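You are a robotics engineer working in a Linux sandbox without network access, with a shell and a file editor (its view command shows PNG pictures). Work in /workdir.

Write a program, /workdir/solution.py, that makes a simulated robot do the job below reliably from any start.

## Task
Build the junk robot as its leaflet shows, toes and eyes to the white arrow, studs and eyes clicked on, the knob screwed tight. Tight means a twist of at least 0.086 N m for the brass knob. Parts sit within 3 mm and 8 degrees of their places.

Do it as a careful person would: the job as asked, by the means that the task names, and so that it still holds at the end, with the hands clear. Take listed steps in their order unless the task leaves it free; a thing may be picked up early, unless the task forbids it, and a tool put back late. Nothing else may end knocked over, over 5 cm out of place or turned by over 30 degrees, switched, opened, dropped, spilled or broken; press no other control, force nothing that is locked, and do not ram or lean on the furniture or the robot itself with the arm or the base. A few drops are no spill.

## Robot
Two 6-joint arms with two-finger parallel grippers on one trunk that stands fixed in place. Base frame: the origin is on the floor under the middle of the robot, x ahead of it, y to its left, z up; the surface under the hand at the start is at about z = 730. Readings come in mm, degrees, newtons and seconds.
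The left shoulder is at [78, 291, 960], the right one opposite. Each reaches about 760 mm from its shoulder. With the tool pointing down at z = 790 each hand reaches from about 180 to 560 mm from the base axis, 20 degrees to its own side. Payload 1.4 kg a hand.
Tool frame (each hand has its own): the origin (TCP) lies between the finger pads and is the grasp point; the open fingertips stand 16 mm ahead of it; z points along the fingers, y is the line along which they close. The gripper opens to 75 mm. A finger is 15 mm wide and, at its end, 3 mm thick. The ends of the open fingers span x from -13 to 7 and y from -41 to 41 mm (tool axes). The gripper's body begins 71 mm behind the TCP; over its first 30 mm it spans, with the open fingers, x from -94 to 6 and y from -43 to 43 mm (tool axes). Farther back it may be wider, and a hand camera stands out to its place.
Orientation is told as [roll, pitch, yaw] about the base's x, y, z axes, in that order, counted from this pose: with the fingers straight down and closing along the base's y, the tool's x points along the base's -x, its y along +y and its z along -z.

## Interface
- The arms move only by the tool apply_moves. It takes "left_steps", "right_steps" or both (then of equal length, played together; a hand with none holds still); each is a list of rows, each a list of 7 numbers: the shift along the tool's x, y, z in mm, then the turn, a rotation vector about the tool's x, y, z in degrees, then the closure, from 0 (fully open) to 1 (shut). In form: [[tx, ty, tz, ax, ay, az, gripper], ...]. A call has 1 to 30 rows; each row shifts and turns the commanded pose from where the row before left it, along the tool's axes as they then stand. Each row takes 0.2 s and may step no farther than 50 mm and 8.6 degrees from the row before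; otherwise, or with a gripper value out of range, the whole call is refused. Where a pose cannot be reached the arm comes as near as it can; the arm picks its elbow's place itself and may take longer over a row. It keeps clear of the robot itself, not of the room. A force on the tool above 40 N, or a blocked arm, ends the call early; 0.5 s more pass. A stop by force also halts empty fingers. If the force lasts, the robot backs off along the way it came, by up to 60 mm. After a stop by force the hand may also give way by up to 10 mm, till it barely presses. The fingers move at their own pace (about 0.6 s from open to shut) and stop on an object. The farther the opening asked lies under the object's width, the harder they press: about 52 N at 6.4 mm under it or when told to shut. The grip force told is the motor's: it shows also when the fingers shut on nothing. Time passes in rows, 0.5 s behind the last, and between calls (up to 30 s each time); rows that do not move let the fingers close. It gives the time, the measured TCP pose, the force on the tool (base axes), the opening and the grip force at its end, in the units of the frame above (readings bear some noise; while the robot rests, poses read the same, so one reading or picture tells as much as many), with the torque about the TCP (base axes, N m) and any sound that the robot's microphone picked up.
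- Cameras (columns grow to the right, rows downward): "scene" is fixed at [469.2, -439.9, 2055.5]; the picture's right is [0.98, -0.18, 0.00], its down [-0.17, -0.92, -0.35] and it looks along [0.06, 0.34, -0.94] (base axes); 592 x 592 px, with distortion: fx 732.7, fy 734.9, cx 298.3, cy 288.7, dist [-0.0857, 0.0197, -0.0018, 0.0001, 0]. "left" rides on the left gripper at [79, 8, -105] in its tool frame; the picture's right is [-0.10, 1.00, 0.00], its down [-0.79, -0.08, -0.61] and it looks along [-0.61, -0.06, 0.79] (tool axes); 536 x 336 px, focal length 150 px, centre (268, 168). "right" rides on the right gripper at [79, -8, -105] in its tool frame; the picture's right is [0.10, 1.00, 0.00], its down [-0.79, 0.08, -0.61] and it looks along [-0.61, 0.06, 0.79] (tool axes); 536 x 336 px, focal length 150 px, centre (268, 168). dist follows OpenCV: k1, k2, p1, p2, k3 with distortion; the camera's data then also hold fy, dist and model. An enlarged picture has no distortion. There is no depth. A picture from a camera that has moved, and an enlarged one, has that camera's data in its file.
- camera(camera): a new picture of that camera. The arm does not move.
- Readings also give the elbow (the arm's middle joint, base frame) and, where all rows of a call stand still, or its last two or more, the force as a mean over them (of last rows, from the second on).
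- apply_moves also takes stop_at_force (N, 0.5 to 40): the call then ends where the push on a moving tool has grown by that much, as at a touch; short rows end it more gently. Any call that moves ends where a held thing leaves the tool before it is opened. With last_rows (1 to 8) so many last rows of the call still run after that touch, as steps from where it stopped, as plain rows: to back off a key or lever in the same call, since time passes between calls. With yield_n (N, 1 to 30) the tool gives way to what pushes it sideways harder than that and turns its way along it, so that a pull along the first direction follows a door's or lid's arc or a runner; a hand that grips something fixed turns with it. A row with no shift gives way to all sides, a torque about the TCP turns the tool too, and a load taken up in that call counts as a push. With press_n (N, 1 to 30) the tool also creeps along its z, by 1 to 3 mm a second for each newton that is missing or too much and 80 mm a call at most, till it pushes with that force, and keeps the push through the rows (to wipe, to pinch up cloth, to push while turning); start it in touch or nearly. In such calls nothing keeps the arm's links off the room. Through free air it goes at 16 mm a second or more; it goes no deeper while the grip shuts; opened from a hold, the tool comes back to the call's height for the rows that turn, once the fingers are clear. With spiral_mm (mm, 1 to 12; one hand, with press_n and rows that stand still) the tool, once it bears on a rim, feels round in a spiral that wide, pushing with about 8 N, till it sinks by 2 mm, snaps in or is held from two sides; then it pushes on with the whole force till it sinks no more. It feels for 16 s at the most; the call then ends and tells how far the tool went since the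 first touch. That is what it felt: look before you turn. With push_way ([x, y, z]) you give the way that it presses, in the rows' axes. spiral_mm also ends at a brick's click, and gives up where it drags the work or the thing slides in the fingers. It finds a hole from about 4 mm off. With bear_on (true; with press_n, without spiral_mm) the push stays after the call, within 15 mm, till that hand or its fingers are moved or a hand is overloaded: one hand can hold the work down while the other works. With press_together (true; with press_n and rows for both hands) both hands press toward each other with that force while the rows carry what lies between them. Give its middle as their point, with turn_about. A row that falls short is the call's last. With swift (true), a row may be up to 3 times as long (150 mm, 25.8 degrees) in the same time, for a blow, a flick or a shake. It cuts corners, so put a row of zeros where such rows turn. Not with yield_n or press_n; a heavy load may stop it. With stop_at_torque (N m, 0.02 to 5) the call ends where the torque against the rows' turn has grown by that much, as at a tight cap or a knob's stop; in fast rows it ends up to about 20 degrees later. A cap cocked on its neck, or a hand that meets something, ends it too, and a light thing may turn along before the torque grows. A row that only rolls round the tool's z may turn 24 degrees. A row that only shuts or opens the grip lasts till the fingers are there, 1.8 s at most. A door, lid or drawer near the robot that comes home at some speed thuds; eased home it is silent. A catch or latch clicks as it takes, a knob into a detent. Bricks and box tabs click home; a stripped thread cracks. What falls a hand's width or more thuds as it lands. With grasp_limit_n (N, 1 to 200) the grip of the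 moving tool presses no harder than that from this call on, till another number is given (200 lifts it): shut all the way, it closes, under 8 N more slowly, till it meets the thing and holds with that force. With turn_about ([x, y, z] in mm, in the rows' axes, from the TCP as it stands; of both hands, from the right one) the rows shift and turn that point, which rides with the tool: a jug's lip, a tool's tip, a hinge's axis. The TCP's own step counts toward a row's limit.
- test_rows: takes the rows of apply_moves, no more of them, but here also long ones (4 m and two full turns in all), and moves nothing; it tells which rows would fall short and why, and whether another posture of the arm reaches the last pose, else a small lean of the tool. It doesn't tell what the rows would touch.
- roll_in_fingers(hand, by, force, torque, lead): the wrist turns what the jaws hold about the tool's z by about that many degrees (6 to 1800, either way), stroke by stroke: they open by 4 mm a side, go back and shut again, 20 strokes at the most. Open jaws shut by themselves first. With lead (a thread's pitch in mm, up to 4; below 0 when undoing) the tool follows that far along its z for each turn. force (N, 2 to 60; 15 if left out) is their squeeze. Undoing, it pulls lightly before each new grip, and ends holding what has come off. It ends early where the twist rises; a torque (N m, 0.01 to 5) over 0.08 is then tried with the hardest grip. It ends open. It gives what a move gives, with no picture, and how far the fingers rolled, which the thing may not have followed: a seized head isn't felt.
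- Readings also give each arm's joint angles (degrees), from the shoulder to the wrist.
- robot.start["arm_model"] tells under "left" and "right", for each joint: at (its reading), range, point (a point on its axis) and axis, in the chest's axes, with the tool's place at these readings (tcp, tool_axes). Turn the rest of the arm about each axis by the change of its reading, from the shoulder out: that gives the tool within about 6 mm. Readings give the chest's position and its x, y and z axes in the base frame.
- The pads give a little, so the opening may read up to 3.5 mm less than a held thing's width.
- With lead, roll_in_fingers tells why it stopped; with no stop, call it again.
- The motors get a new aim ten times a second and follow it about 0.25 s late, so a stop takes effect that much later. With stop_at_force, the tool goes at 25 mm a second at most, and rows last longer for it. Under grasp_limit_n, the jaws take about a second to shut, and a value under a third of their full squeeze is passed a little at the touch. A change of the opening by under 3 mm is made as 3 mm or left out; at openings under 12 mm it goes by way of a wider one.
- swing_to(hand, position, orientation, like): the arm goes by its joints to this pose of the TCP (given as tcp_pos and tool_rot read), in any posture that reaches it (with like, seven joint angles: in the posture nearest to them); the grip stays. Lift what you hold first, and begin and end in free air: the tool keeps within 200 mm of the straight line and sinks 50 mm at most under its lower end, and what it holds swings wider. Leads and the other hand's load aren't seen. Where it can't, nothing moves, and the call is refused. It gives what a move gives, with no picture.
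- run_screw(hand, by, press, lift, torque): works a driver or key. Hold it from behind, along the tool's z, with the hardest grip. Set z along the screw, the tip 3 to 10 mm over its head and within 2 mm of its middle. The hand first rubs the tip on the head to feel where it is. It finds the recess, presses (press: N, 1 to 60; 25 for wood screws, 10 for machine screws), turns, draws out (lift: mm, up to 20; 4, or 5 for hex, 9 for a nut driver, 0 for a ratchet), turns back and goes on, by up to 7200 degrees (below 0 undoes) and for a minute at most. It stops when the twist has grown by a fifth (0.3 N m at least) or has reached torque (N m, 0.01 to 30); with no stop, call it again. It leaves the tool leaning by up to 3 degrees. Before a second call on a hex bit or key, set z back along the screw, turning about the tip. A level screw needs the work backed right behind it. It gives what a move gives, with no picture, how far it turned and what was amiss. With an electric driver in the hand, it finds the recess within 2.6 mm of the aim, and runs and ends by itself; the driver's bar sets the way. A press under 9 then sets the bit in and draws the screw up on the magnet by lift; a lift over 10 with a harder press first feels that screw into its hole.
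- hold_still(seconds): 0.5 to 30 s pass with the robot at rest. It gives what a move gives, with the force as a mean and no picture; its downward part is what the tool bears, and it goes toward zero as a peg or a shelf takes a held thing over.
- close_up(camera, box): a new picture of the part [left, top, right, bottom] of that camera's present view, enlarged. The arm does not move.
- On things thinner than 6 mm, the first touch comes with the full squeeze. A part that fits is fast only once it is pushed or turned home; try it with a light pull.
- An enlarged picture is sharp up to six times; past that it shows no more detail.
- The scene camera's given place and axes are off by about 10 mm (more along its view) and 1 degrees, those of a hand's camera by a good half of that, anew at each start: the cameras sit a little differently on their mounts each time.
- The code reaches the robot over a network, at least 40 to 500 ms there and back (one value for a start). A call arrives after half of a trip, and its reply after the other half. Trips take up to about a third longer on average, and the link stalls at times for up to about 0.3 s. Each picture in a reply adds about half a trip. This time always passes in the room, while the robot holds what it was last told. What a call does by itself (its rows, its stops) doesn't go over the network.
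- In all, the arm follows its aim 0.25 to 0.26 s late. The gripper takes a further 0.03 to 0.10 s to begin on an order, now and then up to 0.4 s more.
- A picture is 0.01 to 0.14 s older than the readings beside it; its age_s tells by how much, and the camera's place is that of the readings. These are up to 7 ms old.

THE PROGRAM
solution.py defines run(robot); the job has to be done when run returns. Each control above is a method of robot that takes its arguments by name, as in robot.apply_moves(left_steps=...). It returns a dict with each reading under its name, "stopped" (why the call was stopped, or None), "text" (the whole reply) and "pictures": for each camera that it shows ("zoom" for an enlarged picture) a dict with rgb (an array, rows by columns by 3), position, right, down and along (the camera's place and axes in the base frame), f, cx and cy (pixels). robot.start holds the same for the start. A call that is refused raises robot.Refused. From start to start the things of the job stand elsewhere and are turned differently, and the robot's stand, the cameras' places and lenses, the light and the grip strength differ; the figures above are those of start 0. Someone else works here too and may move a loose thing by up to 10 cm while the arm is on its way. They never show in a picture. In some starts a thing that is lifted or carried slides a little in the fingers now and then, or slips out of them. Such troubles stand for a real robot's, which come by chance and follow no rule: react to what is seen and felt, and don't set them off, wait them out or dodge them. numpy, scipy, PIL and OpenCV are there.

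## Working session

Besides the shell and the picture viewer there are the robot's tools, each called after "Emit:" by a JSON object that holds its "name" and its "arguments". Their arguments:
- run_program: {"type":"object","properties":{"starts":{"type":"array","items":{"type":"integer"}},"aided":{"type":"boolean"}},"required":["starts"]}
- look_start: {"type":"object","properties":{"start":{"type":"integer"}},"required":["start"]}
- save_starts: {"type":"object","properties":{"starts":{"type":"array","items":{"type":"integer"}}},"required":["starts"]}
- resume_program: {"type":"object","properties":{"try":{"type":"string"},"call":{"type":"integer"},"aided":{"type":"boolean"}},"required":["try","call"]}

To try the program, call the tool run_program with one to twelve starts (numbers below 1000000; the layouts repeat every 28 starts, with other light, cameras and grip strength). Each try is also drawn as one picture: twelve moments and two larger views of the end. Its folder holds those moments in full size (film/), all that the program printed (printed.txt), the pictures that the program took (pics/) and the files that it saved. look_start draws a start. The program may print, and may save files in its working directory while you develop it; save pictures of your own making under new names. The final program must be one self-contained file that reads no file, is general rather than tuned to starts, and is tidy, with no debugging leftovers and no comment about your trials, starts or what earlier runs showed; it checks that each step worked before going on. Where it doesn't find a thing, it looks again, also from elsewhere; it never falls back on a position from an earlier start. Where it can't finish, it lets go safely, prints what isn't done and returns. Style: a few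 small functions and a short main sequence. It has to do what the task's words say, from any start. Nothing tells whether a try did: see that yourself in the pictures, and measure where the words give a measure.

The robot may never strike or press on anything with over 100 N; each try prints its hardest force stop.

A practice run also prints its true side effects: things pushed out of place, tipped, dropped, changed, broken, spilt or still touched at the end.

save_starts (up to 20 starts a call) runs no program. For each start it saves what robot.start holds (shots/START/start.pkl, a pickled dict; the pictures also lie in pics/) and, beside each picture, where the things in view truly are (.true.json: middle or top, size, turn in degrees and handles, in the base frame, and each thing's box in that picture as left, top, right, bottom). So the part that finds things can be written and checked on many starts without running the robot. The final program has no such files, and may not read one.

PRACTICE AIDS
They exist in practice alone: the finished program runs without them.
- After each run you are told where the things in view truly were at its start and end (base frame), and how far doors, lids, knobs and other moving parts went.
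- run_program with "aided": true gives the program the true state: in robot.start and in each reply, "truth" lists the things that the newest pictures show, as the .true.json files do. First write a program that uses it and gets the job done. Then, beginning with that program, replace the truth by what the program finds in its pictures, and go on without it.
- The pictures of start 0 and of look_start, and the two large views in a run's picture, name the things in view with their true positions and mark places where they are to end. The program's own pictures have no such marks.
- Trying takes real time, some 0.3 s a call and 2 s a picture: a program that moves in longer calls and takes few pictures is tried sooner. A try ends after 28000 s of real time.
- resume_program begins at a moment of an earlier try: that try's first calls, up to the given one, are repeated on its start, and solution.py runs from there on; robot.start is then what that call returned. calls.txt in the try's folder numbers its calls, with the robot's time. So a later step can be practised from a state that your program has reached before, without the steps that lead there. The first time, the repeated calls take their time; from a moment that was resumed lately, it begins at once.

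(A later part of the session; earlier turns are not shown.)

Emit:
{"name": "run_program", "arguments": {"starts": [24,25,26,27,118,124,127,129,131,135]}}

```text
start 24: the program ran to its end; ended at 5384 s after 2504 calls; force stops 0; side effects: figure knob is still touched; picture: runs/033_start24/film.png
truly, at the start (base frame, mm): iron stand middle [421.0, 209.0, 791.0], turned -45.0 degrees; copper shoe middle [249.0, 187.0, 748.0], turned -35.0 degrees; red cotton reel middle [518.0, -17.0, 758.0], turned -130.0 degrees; china bead middle [276.0, 247.0, 749.0], turned -85.0 degrees; copper shoe middle [580.0, 30.0, 748.0], turned 170.0 degrees; red cotton reel middle [380.0, 105.0, 758.0], turned 165.0 degrees; china bead middle [334.0, 59.0, 749.0], turned -80.0 degrees; tea tin middle [346.0, 386.0, 824.0], turned -45.0 degrees; spring arm middle [518.0, 115.0, 748.0], turned -134.0 degrees; spring arm middle [633.0, 98.0, 748.0], turned -45.0 degrees; red cog middle [532.0, 252.0, 748.0], turned -31.0 degrees; collar cog middle [456.0, 320.0, 748.0], turned -141.0 degrees; spice tin middle [554.0, 183.0, 760.0], turned -45.0 degrees; bell dome middle [264.0, 351.0, 753.0], turned -45.0 degrees; blue bead middle [250.0, 110.0, 749.0], turned 125.0 degrees; shoulder stud middle [318.0, 165.0, 748.0], turned -107.0 degrees
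truly, at the end (base frame, mm): iron stand middle [431.0, 210.0, 791.0], turned 48.0 degrees; copper shoe middle [427.0, 189.0, 764.0], turned 48.0 degrees; red cotton reel middle [444.0, 224.0, 786.0], turned -40.0 degrees; china bead middle [444.0, 224.0, 809.0], turned 12.0 degrees; copper shoe middle [452.0, 217.0, 764.0], turned 50.0 degrees; red cotton reel middle [419.0, 196.0, 786.0], turned -100.0 degrees; china bead middle [418.0, 196.0, 809.0], turned 14.0 degrees; tea tin middle [436.0, 205.0, 898.0], turned 46.0 degrees; spring arm middle [400.0, 178.0, 831.0], turned -44.0 degrees; spring arm middle [461.0, 240.0, 831.0], turned 136.0 degrees; red cog middle [452.0, 189.0, 857.0], turned -134.0 degrees; collar cog middle [431.0, 209.0, 892.0], turned -154.0 degrees; spice tin middle [434.0, 207.0, 916.0], turned 47.0 degrees; bell dome middle [431.0, 209.0, 945.0], turned 122.0 degrees; blue bead middle [431.0, 209.0, 963.0], turned -128.0 degrees; shoulder stud middle [451.0, 230.0, 892.0], turned -90.0 degrees
 its limits; #1398 right arm would pass its limits; #1435 eye cannot be seated as it is held; #1493 eye cannot be seated as it is held; #1691 no way to take eye; #1722 GAVE UP eye; #1740 eye does not lie as expected; #1909 eye does not show on its peg; #1938 eye is not between fingers; #1958 eye does not lie as expected; #2076 brass knob does not lie as expected; #2176 eye is out of reach; #2185 eye is out of reach; #2193 eye is out of reach; #2193 GAVE UP eye; #2504 GAVE UP brass knob; TIME CAP
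done 17 cpu 579 real 6637 MB 219

start 25: the program ran to its end; ended at 4125 s after 2336 calls; force stops 1, the hardest at 40 N; side effects: none; picture: runs/033_start25/film.png
truly, at the start (base frame, mm): iron stand middle [445.0, 128.0, 791.0], turned 49.0 degrees; copper shoe middle [285.0, 60.0, 748.0], turned -122.0 degrees; red cotton reel middle [341.0, -121.0, 743.0], turned 129.0 degrees; china bead middle [335.0, 106.0, 749.0], turned 119.0 degrees; copper shoe middle [394.0, 8.0, 748.0], turned 71.0 degrees; red cotton reel middle [434.0, -38.0, 758.0], turned 109.0 degrees; china bead middle [554.0, -24.0, 749.0], turned 31.0 degrees; tea tin middle [382.0, 280.0, 824.0], turned -45.0 degrees; spring arm middle [633.0, 27.0, 748.0], turned -45.0 degrees; spring arm middle [621.0, -36.0, 748.0], turned 127.0 degrees; red cog middle [517.0, 211.0, 748.0], turned -68.0 degrees; collar cog middle [583.0, 150.0, 748.0], turned 134.0 degrees; spice tin middle [589.0, 77.0, 760.0], turned -45.0 degrees; bell dome middle [299.0, 245.0, 753.0], turned -45.0 degrees; blue bead middle [476.0, -69.0, 749.0], turned -6.0 degrees; shoulder stud middle [233.0, 45.0, 748.0], turned 150.0 degrees
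truly, at the end (base frame, mm): iron stand middle [453.0, 126.0, 791.0], turned 47.0 degrees; copper shoe middle [474.0, 132.0, 764.0], turned 47.0 degrees; red cotton reel middle [466.0, 140.0, 786.0], turned -147.0 degrees; china bead middle [440.0, 112.0, 809.0], turned 134.0 degrees; copper shoe middle [448.0, 104.0, 764.0], turned 45.0 degrees; red cotton reel middle [440.0, 112.0, 786.0], turned 134.0 degrees; china bead middle [466.0, 140.0, 809.0], turned 48.0 degrees; tea tin middle [457.0, 121.0, 898.0], turned 45.0 degrees; spring arm middle [483.0, 156.0, 831.0], turned 135.0 degrees; spring arm middle [422.0, 95.0, 831.0], turned -45.0 degrees; red cog middle [472.0, 106.0, 857.0], turned -135.0 degrees; collar cog middle [452.0, 126.0, 892.0], turned -179.0 degrees; spice tin middle [455.0, 123.0, 916.0], turned 42.0 degrees; bell dome middle [452.0, 126.0, 945.0], turned -47.0 degrees; blue bead middle [452.0, 126.0, 963.0], turned 9.0 degrees; shoulder stud middle [473.0, 146.0, 892.0], turned -68.0 degrees
#497 stopped in row 4 (right hand): force on tool pas; #929 stopped in row 7 (left hand): held thing left to; #1209 eye does not show on its peg; #1285 eye does not show on its peg; #1364 eye does not show on its peg; #1444 eye does not show on its peg; #1519 eye does not show on its peg; #1572 GAVE UP eye; #1707 eye does not go onto its peg
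done 24 cpu 643 real 6299 MB 203

start 26: the program ran to its end; ended at 3809 s after 2050 calls; force stops 0; side effects: none; picture: runs/033_start26/film.png
truly, at the start (base frame, mm): iron stand middle [503.0, 125.0, 791.0], turned -46.0 degrees; copper shoe middle [293.0, 79.0, 748.0], turned 104.0 degrees; red cotton reel middle [415.0, 8.0, 758.0], turned 116.0 degrees; china bead middle [315.0, 174.0, 749.0], turned 13.0 degrees; copper shoe middle [318.0, 17.0, 744.0], turned 69.0 degrees; red cotton reel middle [382.0, -77.0, 743.0], turned 135.0 degrees; china bead middle [504.0, -22.0, 749.0], turned 175.0 degrees; tea tin middle [433.0, 304.0, 824.0], turned -46.0 degrees; spring arm middle [651.0, -90.0, 743.0], turned 89.0 degrees; spring arm middle [711.0, 9.0, 748.0], turned -46.0 degrees; red cog middle [422.0, 203.0, 748.0], turned -149.0 degrees; collar cog middle [580.0, 190.0, 748.0], turned 48.0 degrees; spice tin middle [635.0, 96.0, 760.0], turned -46.0 degrees; bell dome middle [349.0, 272.0, 753.0], turned -46.0 degrees; blue bead middle [458.0, 23.0, 749.0], turned 120.0 degrees; shoulder stud middle [293.0, 206.0, 748.0], turned -79.0 degrees
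truly, at the end (base frame, mm): iron stand middle [508.0, 140.0, 791.0], turned -61.0 degrees; copper shoe middle [489.0, 152.0, 764.0], turned -60.0 degrees; red cotton reel middle [498.0, 157.0, 786.0], turned 115.0 degrees; china bead middle [498.0, 157.0, 809.0], turned 16.0 degrees; copper shoe middle [507.0, 118.0, 764.0], turned 119.0 degrees; red cotton reel middle [517.0, 124.0, 786.0], turned 63.0 degrees; china bead middle [517.0, 124.0, 809.0], turned 165.0 degrees; tea tin middle [501.0, 138.0, 898.0], turned -62.0 degrees; spring arm middle [527.0, 103.0, 831.0], turned 28.0 degrees; red cog middle [482.0, 128.0, 857.0], turned 118.0 degrees; collar cog middle [507.0, 141.0, 892.0], turned 164.0 degrees; spice tin middle [504.0, 139.0, 916.0], turned -61.0 degrees; bell dome middle [507.0, 141.0, 945.0], turned -92.0 degrees; blue bead middle [508.0, 141.0, 963.0], turned 101.0 degrees; shoulder stud middle [494.0, 166.0, 892.0], turned -66.0 degrees; shoulder stud middle [521.0, 115.0, 892.0], turned 103.0 degrees
#198 copper shoe is not between fingers; #595 stopped in row 7 (left hand): held thing left to; #861 right arm falls short; #964 no free way for left arm; #1006 no free way for left arm; #1094 spring arm is not between fingers; #1777 brass knob does not lie as expected; #1943 stopped in row 11 (left hand): held thing left t
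done 25 cpu 428 real 6561 MB 266

start 27: the program ran to its end; ended at 1500 s after 781 calls; force stops 0; side effects: none; picture: runs/033_start27/film.png
truly, at the start (base frame, mm): iron stand middle [456.0, 103.0, 791.0], turned -45.0 degrees; copper shoe middle [350.0, 23.0, 748.0], turned -78.0 degrees; red cotton reel middle [265.0, 203.0, 758.0], turned 8.0 degrees; china bead middle [373.0, 139.0, 749.0], turned 136.0 degrees; copper shoe middle [474.0, -197.0, 748.0], turned -130.0 degrees; red cotton reel middle [284.0, 74.0, 758.0], turned 87.0 degrees; china bead middle [392.0, -133.0, 740.0], turned -143.0 degrees; tea tin middle [382.0, 280.0, 824.0], turned -45.0 degrees; spring arm middle [614.0, -88.0, 746.0], turned -92.0 degrees; spring arm middle [701.0, -12.0, 744.0], turned -92.0 degrees; red cog middle [242.0, 45.0, 748.0], turned 125.0 degrees; collar cog middle [390.0, 181.0, 748.0], turned -137.0 degrees; spice tin middle [589.0, 77.0, 760.0], turned -45.0 degrees; bell dome middle [299.0, 245.0, 753.0], turned -45.0 degrees; blue bead middle [226.0, 240.0, 739.0], turned 164.0 degrees; shoulder stud middle [289.0, -66.0, 738.0], turned 133.0 degrees
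truly, at the end (base frame, mm): iron stand middle [456.0, 102.0, 791.0], turned -45.0 degrees; copper shoe middle [477.0, 97.0, 764.0], turned 137.0 degrees; red cotton reel middle [469.0, 89.0, 786.0], turned 33.0 degrees; china bead middle [373.0, 139.0, 749.0], turned 136.0 degrees; copper shoe middle [450.0, 124.0, 764.0], turned 134.0 degrees; red cotton reel middle [430.0, 793.0, 746.0], turned 146.0 degrees; china bead middle [392.0, -133.0, 739.0], turned -143.0 degrees; tea tin middle [382.0, 280.0, 824.0], turned -45.0 degrees; spring arm middle [614.0, -88.0, 746.0], turned -92.0 degrees; spring arm middle [701.0, -12.0, 744.0], turned -92.0 degrees; red cog middle [242.0, 45.0, 748.0], turned 125.0 degrees; collar cog middle [390.0, 181.0, 748.0], turned -137.0 degrees; spice tin middle [589.0, 77.0, 760.0], turned -45.0 degrees; bell dome middle [299.0, 245.0, 753.0], turned -45.0 degrees; blue bead middle [226.0, 240.0, 739.0], turned 164.0 degrees; shoulder stud middle [289.0, -66.0, 738.0], turned 133.0 degrees
#152 copper shoe has been moved; #323 stopped in row 1 (left hand): held thing left to; #415 no red reel is in sight; #468 no red reel is in sight; #522 no red reel is in sight; #574 no red reel is in sight; #624 no red reel is in sight; #673 no red reel is in sight; #726 no red reel is in sight; #778 no red reel is in sight; #778 GAVE UP red reel
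done 3 cpu 223 real 1153 MB 268

start 118: the program ran to its end; ended at 3363 s after 1695 calls; force stops 0; side effects: none; picture: runs/033_start118/film.png
truly, at the start (base frame, mm): iron stand middle [530.0, 196.0, 791.0], turned -151.0 degrees; copper shoe middle [397.0, 58.0, 748.0], turned -166.0 degrees; red cotton reel middle [320.0, 112.0, 758.0], turned 98.0 degrees; china bead middle [450.0, 37.0, 749.0], turned 55.0 degrees; copper shoe middle [510.0, -66.0, 748.0], turned 90.0 degrees; red cotton reel middle [681.0, 16.0, 758.0], turned 174.0 degrees; china bead middle [433.0, -15.0, 749.0], turned 163.0 degrees; tea tin middle [453.0, 351.0, 824.0], turned -45.0 degrees; spring arm middle [703.0, 98.0, 748.0], turned -45.0 degrees; spring arm middle [739.0, 29.0, 745.0], turned -129.0 degrees; red cog middle [424.0, 105.0, 748.0], turned -44.0 degrees; collar cog middle [359.0, 221.0, 748.0], turned -97.0 degrees; spice tin middle [660.0, 148.0, 760.0], turned -45.0 degrees; bell dome middle [370.0, 316.0, 753.0], turned -45.0 degrees; blue bead middle [339.0, 270.0, 749.0], turned -151.0 degrees; shoulder stud middle [383.0, 175.0, 748.0], turned 148.0 degrees
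truly, at the end (base frame, mm): iron stand middle [539.0, 203.0, 791.0], turned 171.0 degrees; copper shoe middle [559.0, 211.0, 764.0], turned 170.0 degrees; red cotton reel middle [558.0, 199.0, 786.0], turned 86.0 degrees; china bead middle [558.0, 199.0, 809.0], turned 29.0 degrees; copper shoe middle [522.0, 216.0, 764.0], turned 171.0 degrees; red cotton reel middle [520.0, 205.0, 786.0], turned 143.0 degrees; china bead middle [520.0, 205.0, 809.0], turned 159.0 degrees; tea tin middle [540.0, 210.0, 898.0], turned 169.0 degrees; spring arm middle [496.0, 211.0, 831.0], turned -101.0 degrees; spring arm middle [581.0, 194.0, 831.0], turned 79.0 degrees; red cog middle [544.0, 230.0, 857.0], turned -11.0 degrees; collar cog middle [539.0, 202.0, 892.0], turned -62.0 degrees; spice tin middle [540.0, 206.0, 916.0], turned 169.0 degrees; bell dome middle [539.0, 203.0, 945.0], turned -57.0 degrees; blue bead middle [539.0, 202.0, 963.0], turned -117.0 degrees; shoulder stud middle [510.0, 208.0, 892.0], turned 167.0 degrees
#813 no grip turns iron stand
done 25 cpu 383 real 5108 MB 270

start 124: the program ran to its end; ended at 4842 s after 2556 calls; force stops 0; side effects: none; picture: runs/033_start124/film.png
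truly, at the start (base frame, mm): iron stand middle [473.0, 153.0, 791.0], turned 56.0 degrees; copper shoe middle [352.0, -75.0, 748.0], turned -143.0 degrees; red cotton reel middle [422.0, 49.0, 758.0], turned -31.0 degrees; china bead middle [366.0, 98.0, 749.0], turned -169.0 degrees; copper shoe middle [320.0, 15.0, 748.0], turned -79.0 degrees; red cotton reel middle [586.0, -6.0, 758.0], turned 39.0 degrees; china bead middle [488.0, -91.0, 749.0], turned 148.0 degrees; tea tin middle [350.0, 340.0, 824.0], turned 118.0 degrees; spring arm middle [645.0, -51.0, 746.0], turned 92.0 degrees; spring arm middle [723.0, 7.0, 736.0], turned 142.0 degrees; red cog middle [549.0, 33.0, 748.0], turned 121.0 degrees; collar cog middle [280.0, 82.0, 748.0], turned -72.0 degrees; spice tin middle [589.0, 77.0, 760.0], turned -45.0 degrees; bell dome middle [299.0, 245.0, 753.0], turned -45.0 degrees; blue bead middle [240.0, 43.0, 749.0], turned -83.0 degrees; shoulder stud middle [252.0, 185.0, 748.0], turned -145.0 degrees
truly, at the end (base frame, mm): iron stand middle [462.0, 151.0, 791.0], turned 134.0 degrees; copper shoe middle [457.0, 172.0, 764.0], turned 134.0 degrees; red cotton reel middle [476.0, 137.0, 786.0], turned 70.0 degrees; china bead middle [476.0, 137.0, 809.0], turned -96.0 degrees; copper shoe middle [483.0, 144.0, 764.0], turned 133.0 degrees; red cotton reel middle [449.0, 164.0, 786.0], turned 115.0 degrees; china bead middle [449.0, 164.0, 809.0], turned -110.0 degrees; tea tin middle [468.0, 155.0, 898.0], turned 132.0 degrees; spring arm middle [491.0, 118.0, 831.0], turned 42.0 degrees; spring arm middle [723.0, 7.0, 736.0], turned 142.0 degrees; collar cog middle [462.0, 151.0, 892.0], turned -56.0 degrees; spice tin middle [465.0,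 153.0, 916.0], turned 133.0 degrees; bell dome middle [462.0, 151.0, 945.0], turned -61.0 degrees; blue bead middle [462.0, 151.0, 963.0], turned -59.0 degrees; shoulder stud middle [443.0, 172.0, 892.0], turned 77.0 degrees; shoulder stud middle [482.0, 129.0, 892.0], turned 162.0 degrees
y round; #1458 spring arm is out of reach; #1470 spring arm is out of reach; #1480 spring arm is out of reach; #1490 spring arm is out of reach; #1490 GAVE UP spring arm; #1574 spice tin lies other way round; #1795 spice tin is not home; #2494 spring arm is out of reach; #2506 spring arm is out of reach; #2516 spring arm is out of reach; #2526 spring arm is out of reach; #2536 spring arm is out of reach; #2546 spring arm is out of reach; #2556 spring arm is out of reach; #2556 GAVE UP spring arm
done 23 cpu 548 real 6601 MB 259

start 127: the program ran to its end; ended at 2119 s after 1150 calls; force stops 0; side effects: none; picture: runs/033_start127/film.png
truly, at the start (base frame, mm): iron stand middle [456.0, 173.0, 791.0], turned -45.0 degrees; copper shoe middle [531.0, 260.0, 748.0], turned 171.0 degrees; red cotton reel middle [380.0, 35.0, 758.0], turned 77.0 degrees; china bead middle [237.0, 132.0, 749.0], turned -87.0 degrees; copper shoe middle [445.0, -27.0, 748.0], turned -34.0 degrees; red cotton reel middle [371.0, 243.0, 758.0], turned -137.0 degrees; china bead middle [482.0, 64.0, 749.0], turned 159.0 degrees; tea tin middle [382.0, 351.0, 824.0], turned -45.0 degrees; spring arm middle [551.0, 76.0, 748.0], turned -109.0 degrees; spring arm middle [684.0, 39.0, 744.0], turned -98.0 degrees; red cog middle [322.0, 202.0, 748.0], turned 54.0 degrees; collar cog middle [300.0, 39.0, 745.0], turned 54.0 degrees; spice tin middle [589.0, 148.0, 760.0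], turned -45.0 degrees; bell dome middle [299.0, 316.0, 753.0], turned -45.0 degrees; blue bead middle [261.0, 100.0, 749.0], turned 145.0 degrees; shoulder stud middle [235.0, 288.0, 748.0], turned 61.0 degrees
truly, at the end (base frame, mm): iron stand middle [457.0, 175.0, 791.0], turned -117.0 degrees; copper shoe middle [438.0, 163.0, 764.0], turned -117.0 degrees; red cotton reel middle [465.0, 192.0, 786.0], turned 24.0 degrees; china bead middle [448.0, 158.0, 809.0], turned -98.0 degrees; copper shoe middle [455.0, 197.0, 764.0], turned -117.0 degrees; red cotton reel middle [448.0, 158.0, 786.0], turned 122.0 degrees; china bead middle [465.0, 192.0, 809.0], turned 106.0 degrees; tea tin middle [451.0, 179.0, 898.0], turned -119.0 degrees; spring arm middle [162.0, 522.0, 736.0], turned 61.0 degrees; spring arm middle [477.0, 214.0, 831.0], turned 151.0 degrees; red cog middle [432.0, 189.0, 857.0], turned -119.0 degrees; collar cog middle [299.0, 39.0, 745.0], turned 55.0 degrees; spice tin middle [397.0, 31.0, 760.0], turned -50.0 degrees; bell dome middle [299.0, 316.0, 753.0], turned -45.0 degrees; blue bead middle [261.0, 100.0, 749.0], turned 145.0 degrees; shoulder stud middle [471.0, 201.0, 892.0], turned 138.0 degrees
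t; #1129 right arm falls short; #1134 right arm falls short; #1134 GAVE UP collar cog; #1139 right arm falls short; #1144 right arm falls short; #1145 no free way for right arm; #1146 no free way for right arm; #1147 no free way for right arm; #1148 no free way for right arm; #1149 no free way for right arm; #1150 no free way for right arm; Traceback (most recent call last):
  File "/workdir/dev/main.py", line 2463, in persist
    raise Trouble("too many mishaps")
main.Trouble: too many mishaps

done 11 cpu 297 real 2085 MB 236

start 129: the program ran to its end; ended at 3634 s after 1641 calls; force stops 0; side effects: none; picture: runs/033_start129/film.png
truly, at the start (base frame, mm): iron stand middle [562.0, 138.0, 791.0], turned -45.0 degrees; copper shoe middle [699.0, -45.0, 748.0], turned 175.0 degrees; red cotton reel middle [371.0, -8.0, 743.0], turned -38.0 degrees; china bead middle [561.0, 268.0, 749.0], turned -67.0 degrees; copper shoe middle [366.0, 216.0, 748.0], turned -150.0 degrees; red cotton reel middle [457.0, 37.0, 758.0], turned 137.0 degrees; china bead middle [505.0, -59.0, 749.0], turned 175.0 degrees; tea tin middle [488.0, 315.0, 824.0], turned -45.0 degrees; spring arm middle [602.0, -5.0, 748.0], turned 55.0 degrees; spring arm middle [610.0, -128.0, 748.0], turned -55.0 degrees; red cog middle [620.0, 50.0, 748.0], turned -166.0 degrees; collar cog middle [446.0, 224.0, 748.0], turned -112.0 degrees; spice tin middle [695.0, 113.0, 760.0], turned -45.0 degrees; bell dome middle [405.0, 281.0, 753.0], turned -45.0 degrees; blue bead middle [424.0, 128.0, 749.0], turned 109.0 degrees; shoulder stud middle [351.0, 269.0, 748.0], turned -104.0 degrees
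truly, at the end (base frame, mm): iron stand middle [566.0, 148.0, 791.0], turned -38.0 degrees; copper shoe middle [574.0, 128.0, 764.0], turned -36.0 degrees; red cotton reel middle [581.0, 137.0, 786.0], turned 82.0 degrees; china bead middle [581.0, 137.0, 809.0], turned -134.0 degrees; copper shoe middle [544.0, 152.0, 764.0], turned -40.0 degrees; red cotton reel middle [551.0, 160.0, 786.0], turned 99.0 degrees; china bead middle [551.0, 160.0, 809.0], turned -134.0 degrees; tea tin middle [561.0, 143.0, 898.0], turned -40.0 degrees; spring arm middle [599.0, 121.0, 831.0], turned 50.0 degrees; spring arm middle [533.0, 176.0, 831.0], turned -130.0 degrees; red cog middle [547.0, 126.0, 857.0], turned 140.0 degrees; collar cog middle [566.0, 149.0, 892.0], turned -135.0 degrees; spice tin middle [564.0, 145.0, 916.0], turned -40.0 degrees; bell dome middle [566.0, 148.0, 945.0], turned -72.0 degrees; blue bead middle [566.0, 148.0, 963.0], turned 114.0 degrees; shoulder stud middle [588.0, 130.0, 892.0], turned -87.0 degrees
#426 china bead does not lie as expected; #1163 stopped in row 3 (right hand): held thing left t; #1610 spring arm is not between fingers
done 25 cpu 361 real 5227 MB 234

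start 131: the program ran to its end; ended at 1847 s after 1114 calls; force stops 0; side effects: none; picture: runs/033_start131/film.png
truly, at the start (base frame, mm): iron stand middle [442.0, 114.0, 791.0], turned -149.0 degrees; copper shoe middle [248.0, 39.0, 748.0], turned -9.0 degrees; red cotton reel middle [504.0, -57.0, 758.0], turned 18.0 degrees; china bead middle [298.0, 74.0, 749.0], turned -131.0 degrees; copper shoe middle [342.0, -81.0, 744.0], turned -42.0 degrees; red cotton reel middle [440.0, -160.0, 758.0], turned -65.0 degrees; china bead middle [404.0, -122.0, 749.0], turned -142.0 degrees; tea tin middle [339.0, 332.0, 824.0], turned 156.0 degrees; spring arm middle [615.0, 7.0, 748.0], turned 161.0 degrees; spring arm middle [539.0, -130.0, 748.0], turned 17.0 degrees; red cog middle [499.0, 229.0, 748.0], turned 159.0 degrees; collar cog middle [326.0, 163.0, 748.0], turned -33.0 degrees; spice tin middle [589.0, 77.0, 760.0], turned -45.0 degrees; bell dome middle [299.0, 245.0, 753.0], turned -45.0 degrees; blue bead middle [214.0, 252.0, 737.0], turned 60.0 degrees; shoulder stud middle [443.0, -81.0, 748.0], turned -54.0 degrees
truly, at the end (base frame, mm): iron stand middle [449.0, 107.0, 791.0], turned -134.0 degrees; copper shoe middle [470.0, 113.0, 764.0], turned 46.0 degrees; red cotton reel middle [436.0, 93.0, 786.0], turned 52.0 degrees; china bead middle [436.0, 93.0, 809.0], turned -100.0 degrees; copper shoe middle [443.0, 85.0, 764.0], turned 43.0 degrees; red cotton reel middle [462.0, 121.0, 786.0], turned -54.0 degrees; china bead middle [462.0, 121.0, 809.0], turned -94.0 degrees; tea tin middle [454.0, 102.0, 898.0], turned 45.0 degrees; spring arm middle [479.0, 138.0, 831.0], turned 135.0 degrees; spring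 arm middle [418.0, 77.0, 831.0], turned -45.0 degrees; red cog middle [470.0, 87.0, 857.0], turned 45.0 degrees; collar cog middle [449.0, 107.0, 892.0], turned -33.0 degrees; spice tin middle [411.0, 258.0, 760.0], turned 23.0 degrees; bell dome middle [299.0, 245.0, 753.0], turned -45.0 degrees; blue bead middle [214.0, 252.0, 737.0], turned 60.0 degrees; shoulder stud middle [428.0, 87.0, 892.0], turned -41.0 degrees
#917 no collar cog is in sight; #998 spice tin lies other way round; #1016 spice tin lies other way round; #1032 spice tin lies other way round; #1048 spice tin lies other way round; #1064 spice tin lies other way round; #1080 spice tin lies other way round; #1096 spice tin lies other way round; #1112 spice tin lies other way round; #1112 GAVE UP spice tin
done 13 cpu 259 real 1836 MB 267

start 135: the program ran to its end; ended at 3923 s after 2113 calls; force stops 0; side effects: figure knob is still touched; picture: runs/033_start135/film.png
truly, at the start (base frame, mm): iron stand middle [517.0, 134.0, 791.0], turned -125.0 degrees; copper shoe middle [550.0, -3.0, 748.0], turned -54.0 degrees; red cotton reel middle [351.0, 81.0, 758.0], turned 127.0 degrees; china bead middle [470.0, -170.0, 749.0], turned 116.0 degrees; copper shoe middle [549.0, -122.0, 748.0], turned -173.0 degrees; red cotton reel middle [365.0, -66.0, 758.0], turned -21.0 degrees; china bead middle [390.0, 33.0, 749.0], turned -136.0 degrees; tea tin middle [417.0, 245.0, 824.0], turned -45.0 degrees; spring arm middle [668.0, -8.0, 748.0], turned -45.0 degrees; spring arm middle [680.0, -107.0, 744.0], turned -106.0 degrees; red cog middle [492.0, -58.0, 748.0], turned -31.0 degrees; collar cog middle [447.0, -105.0, 748.0], turned 152.0 degrees; spice tin middle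 [625.0, 42.0, 760.0], turned -45.0 degrees; bell dome middle [334.0, 210.0, 753.0], turned -45.0 degrees; blue bead middle [333.0, -28.0, 749.0], turned -75.0 degrees; shoulder stud middle [318.0, 123.0, 748.0], turned -75.0 degrees
truly, at the end (base frame, mm): iron stand middle [512.0, 134.0, 791.0], turned -147.0 degrees; copper shoe middle [491.0, 132.0, 764.0], turned -146.0 degrees; red cotton reel middle [529.0, 144.0, 786.0], turned 100.0 degrees; china bead middle [497.0, 123.0, 809.0], turned 118.0 degrees; copper shoe middle [523.0, 154.0, 764.0], turned -152.0 degrees; red cotton reel middle [497.0, 123.0, 786.0], turned -3.0 degrees; china bead middle [529.0, 144.0, 809.0], turned -146.0 degrees; tea tin middle [508.0, 142.0, 898.0], turned -148.0 degrees; spring arm middle [476.0, 111.0, 831.0], turned -58.0 degrees; spring arm middle [387.0, -12.0, 748.0], turned -12.0 degrees; red cog middle [497.0, 160.0, 857.0], turned 33.0 degrees; collar cog middle [512.0, 135.0, 892.0], turned 147.0 degrees; spice tin middle [510.0, 139.0, 916.0], turned -147.0 degrees; bell dome middle [512.0, 137.0, 945.0], turned -102.0 degrees; blue bead middle [512.0, 137.0, 963.0], turned -90.0 degrees; shoulder stud middle [488.0, 120.0, 892.0], turned 167.0 degrees
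 stand; #838 no grip turns iron stand; #849 no grip turns iron stand; #860 no grip turns iron stand; #871 no grip turns iron stand; #882 no grip turns iron stand; #882 GAVE UP spring arm; #1169 eye does not show on its peg; #1307 eye does not show on its peg; #1391 eye does not show on its peg; #1487 eye does not show on its peg; #1562 GAVE UP eye; #1582 eye does not lie as expected; #1653 eye does not lie as expected; #2066 brass knob does not lie as expected; #2113 GAVE UP brass knob; TIME CAP
done 17 cpu 587 real 6661 MB 279
```

```bash
cd /workdir; ls runs | tail -12; wc -l dev/src/*
```

```text
030_start22
030_start23
033_start118
033_start124
033_start127
033_start129
033_start131
033_start135
033_start24
033_start25
033_start26
033_start27
    97 dev/src/1_geo.py
   135 dev/src/2_shape.py
   118 dev/src/3_parts.py
   202 dev/src/4_vision.py
   286 dev/src/6_arm.py
   260 dev/src/7_cell.py
   277 dev/src/8_find.py
   387 dev/src/9a_plan.py
   302 dev/src/9b_skill.py
   348 dev/src/9c_seat.py
    63 dev/src/9d_job.py
  2475 total
```

```bash
cd /workdir/dev; cat src/9d_job.py
```

```text
def leaflet(cell):
    """The seats, in the leaflet's order."""
    stand, tin, head = cell.stand, cell.tin, cell.head
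    return [*[Seat(kind, stand, (x, 0, z), 98.2 - z) for kind, z in ((SHOE, 16), (REEL, 28), (CHINA, 60)) for x in (-19, 19)],
            Seat(TIN, stand, (0, 0, 74), 24.2),
            *[Seat(STUD, tin, (x, 0, 70), 7) for x in (-29, 29)],
            Seat(COG, tin, (0, -22, 42), 15, FRONT),
            *[Seat(LIMB, tin, (37 * s, 0, 49), 20, rot(Z * s * np.pi / 2) @ FRONT) for s in (-1, 1)],
            Seat(COLLAR, tin, (0, 0, 70), 94.4), Seat(HEAD, tin, (0, 0, 82), 82.4),
            *[Seat(EYEBALL, head, (x, -18, 23), 7, FRONT) for x in (12.5, -12.5)],
            *[Seat(kind, tin, (0, 0, z), 164.4 - z) for kind, z in ((DOME, 118), (BLUE, 140), (KNOB, 154))]]


def get_ready(cell):
    """Find the board, learn how the cameras and the arms are off, and find the parts."""
    find_board(cell)
    for arm in cell.arms:
        arm.resync()
        measure_mount(arm)
    persist(cell, park)
    align_scene(cell)
    for arm in cell.arms:
        persist(cell, calibrate, arm)
    persist(cell, look_round, [part.shape for part in cell.parts])


def persist(cell, step, *arguments):
    """Try a step until it has worked, shunning the postures in which it failed."""
    for arm in cell.arms:
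        arm.mishaps = []
    for _ in range(np.clip(cell.patience, 2, 8)):
        try:
            free_hands(cell)
            return step(cell, *arguments)
        except Exception as trouble:
            print(f"Trying again: {trouble}")
            cell.changed, cell.patience = True, cell.patience - 1
            for arm in cell.arms:
                arm.mishaps.append(arm.q)
    raise Trouble("too many mishaps")


def agenda(seats):
    """The seats in order; those whose parts may have shifted meanwhile come up again."""
    head, knob = next(seat for seat in seats if seat.kind is HEAD), seats[-1]
    return seats[:-3] + [head] + seats[-3:] + [head, knob] + [seat for seat in seats if seat.kind in (COG, LIMB)]


def run(robot):
    cell = Cell(robot)
    steps = agenda(cell.seats)
    try:
        get_ready(cell)
        while steps:
            persist(cell, mount, steps[0])
            steps.pop(0)
        print("The junk robot is built.")
    except Trouble as trouble:
        print(f"Giving up ({trouble}). Not done:", ", ".join(seat.kind.name for seat in cell.seats if seat in steps))
    with suppress(Trouble):
        persist(cell, park)
```

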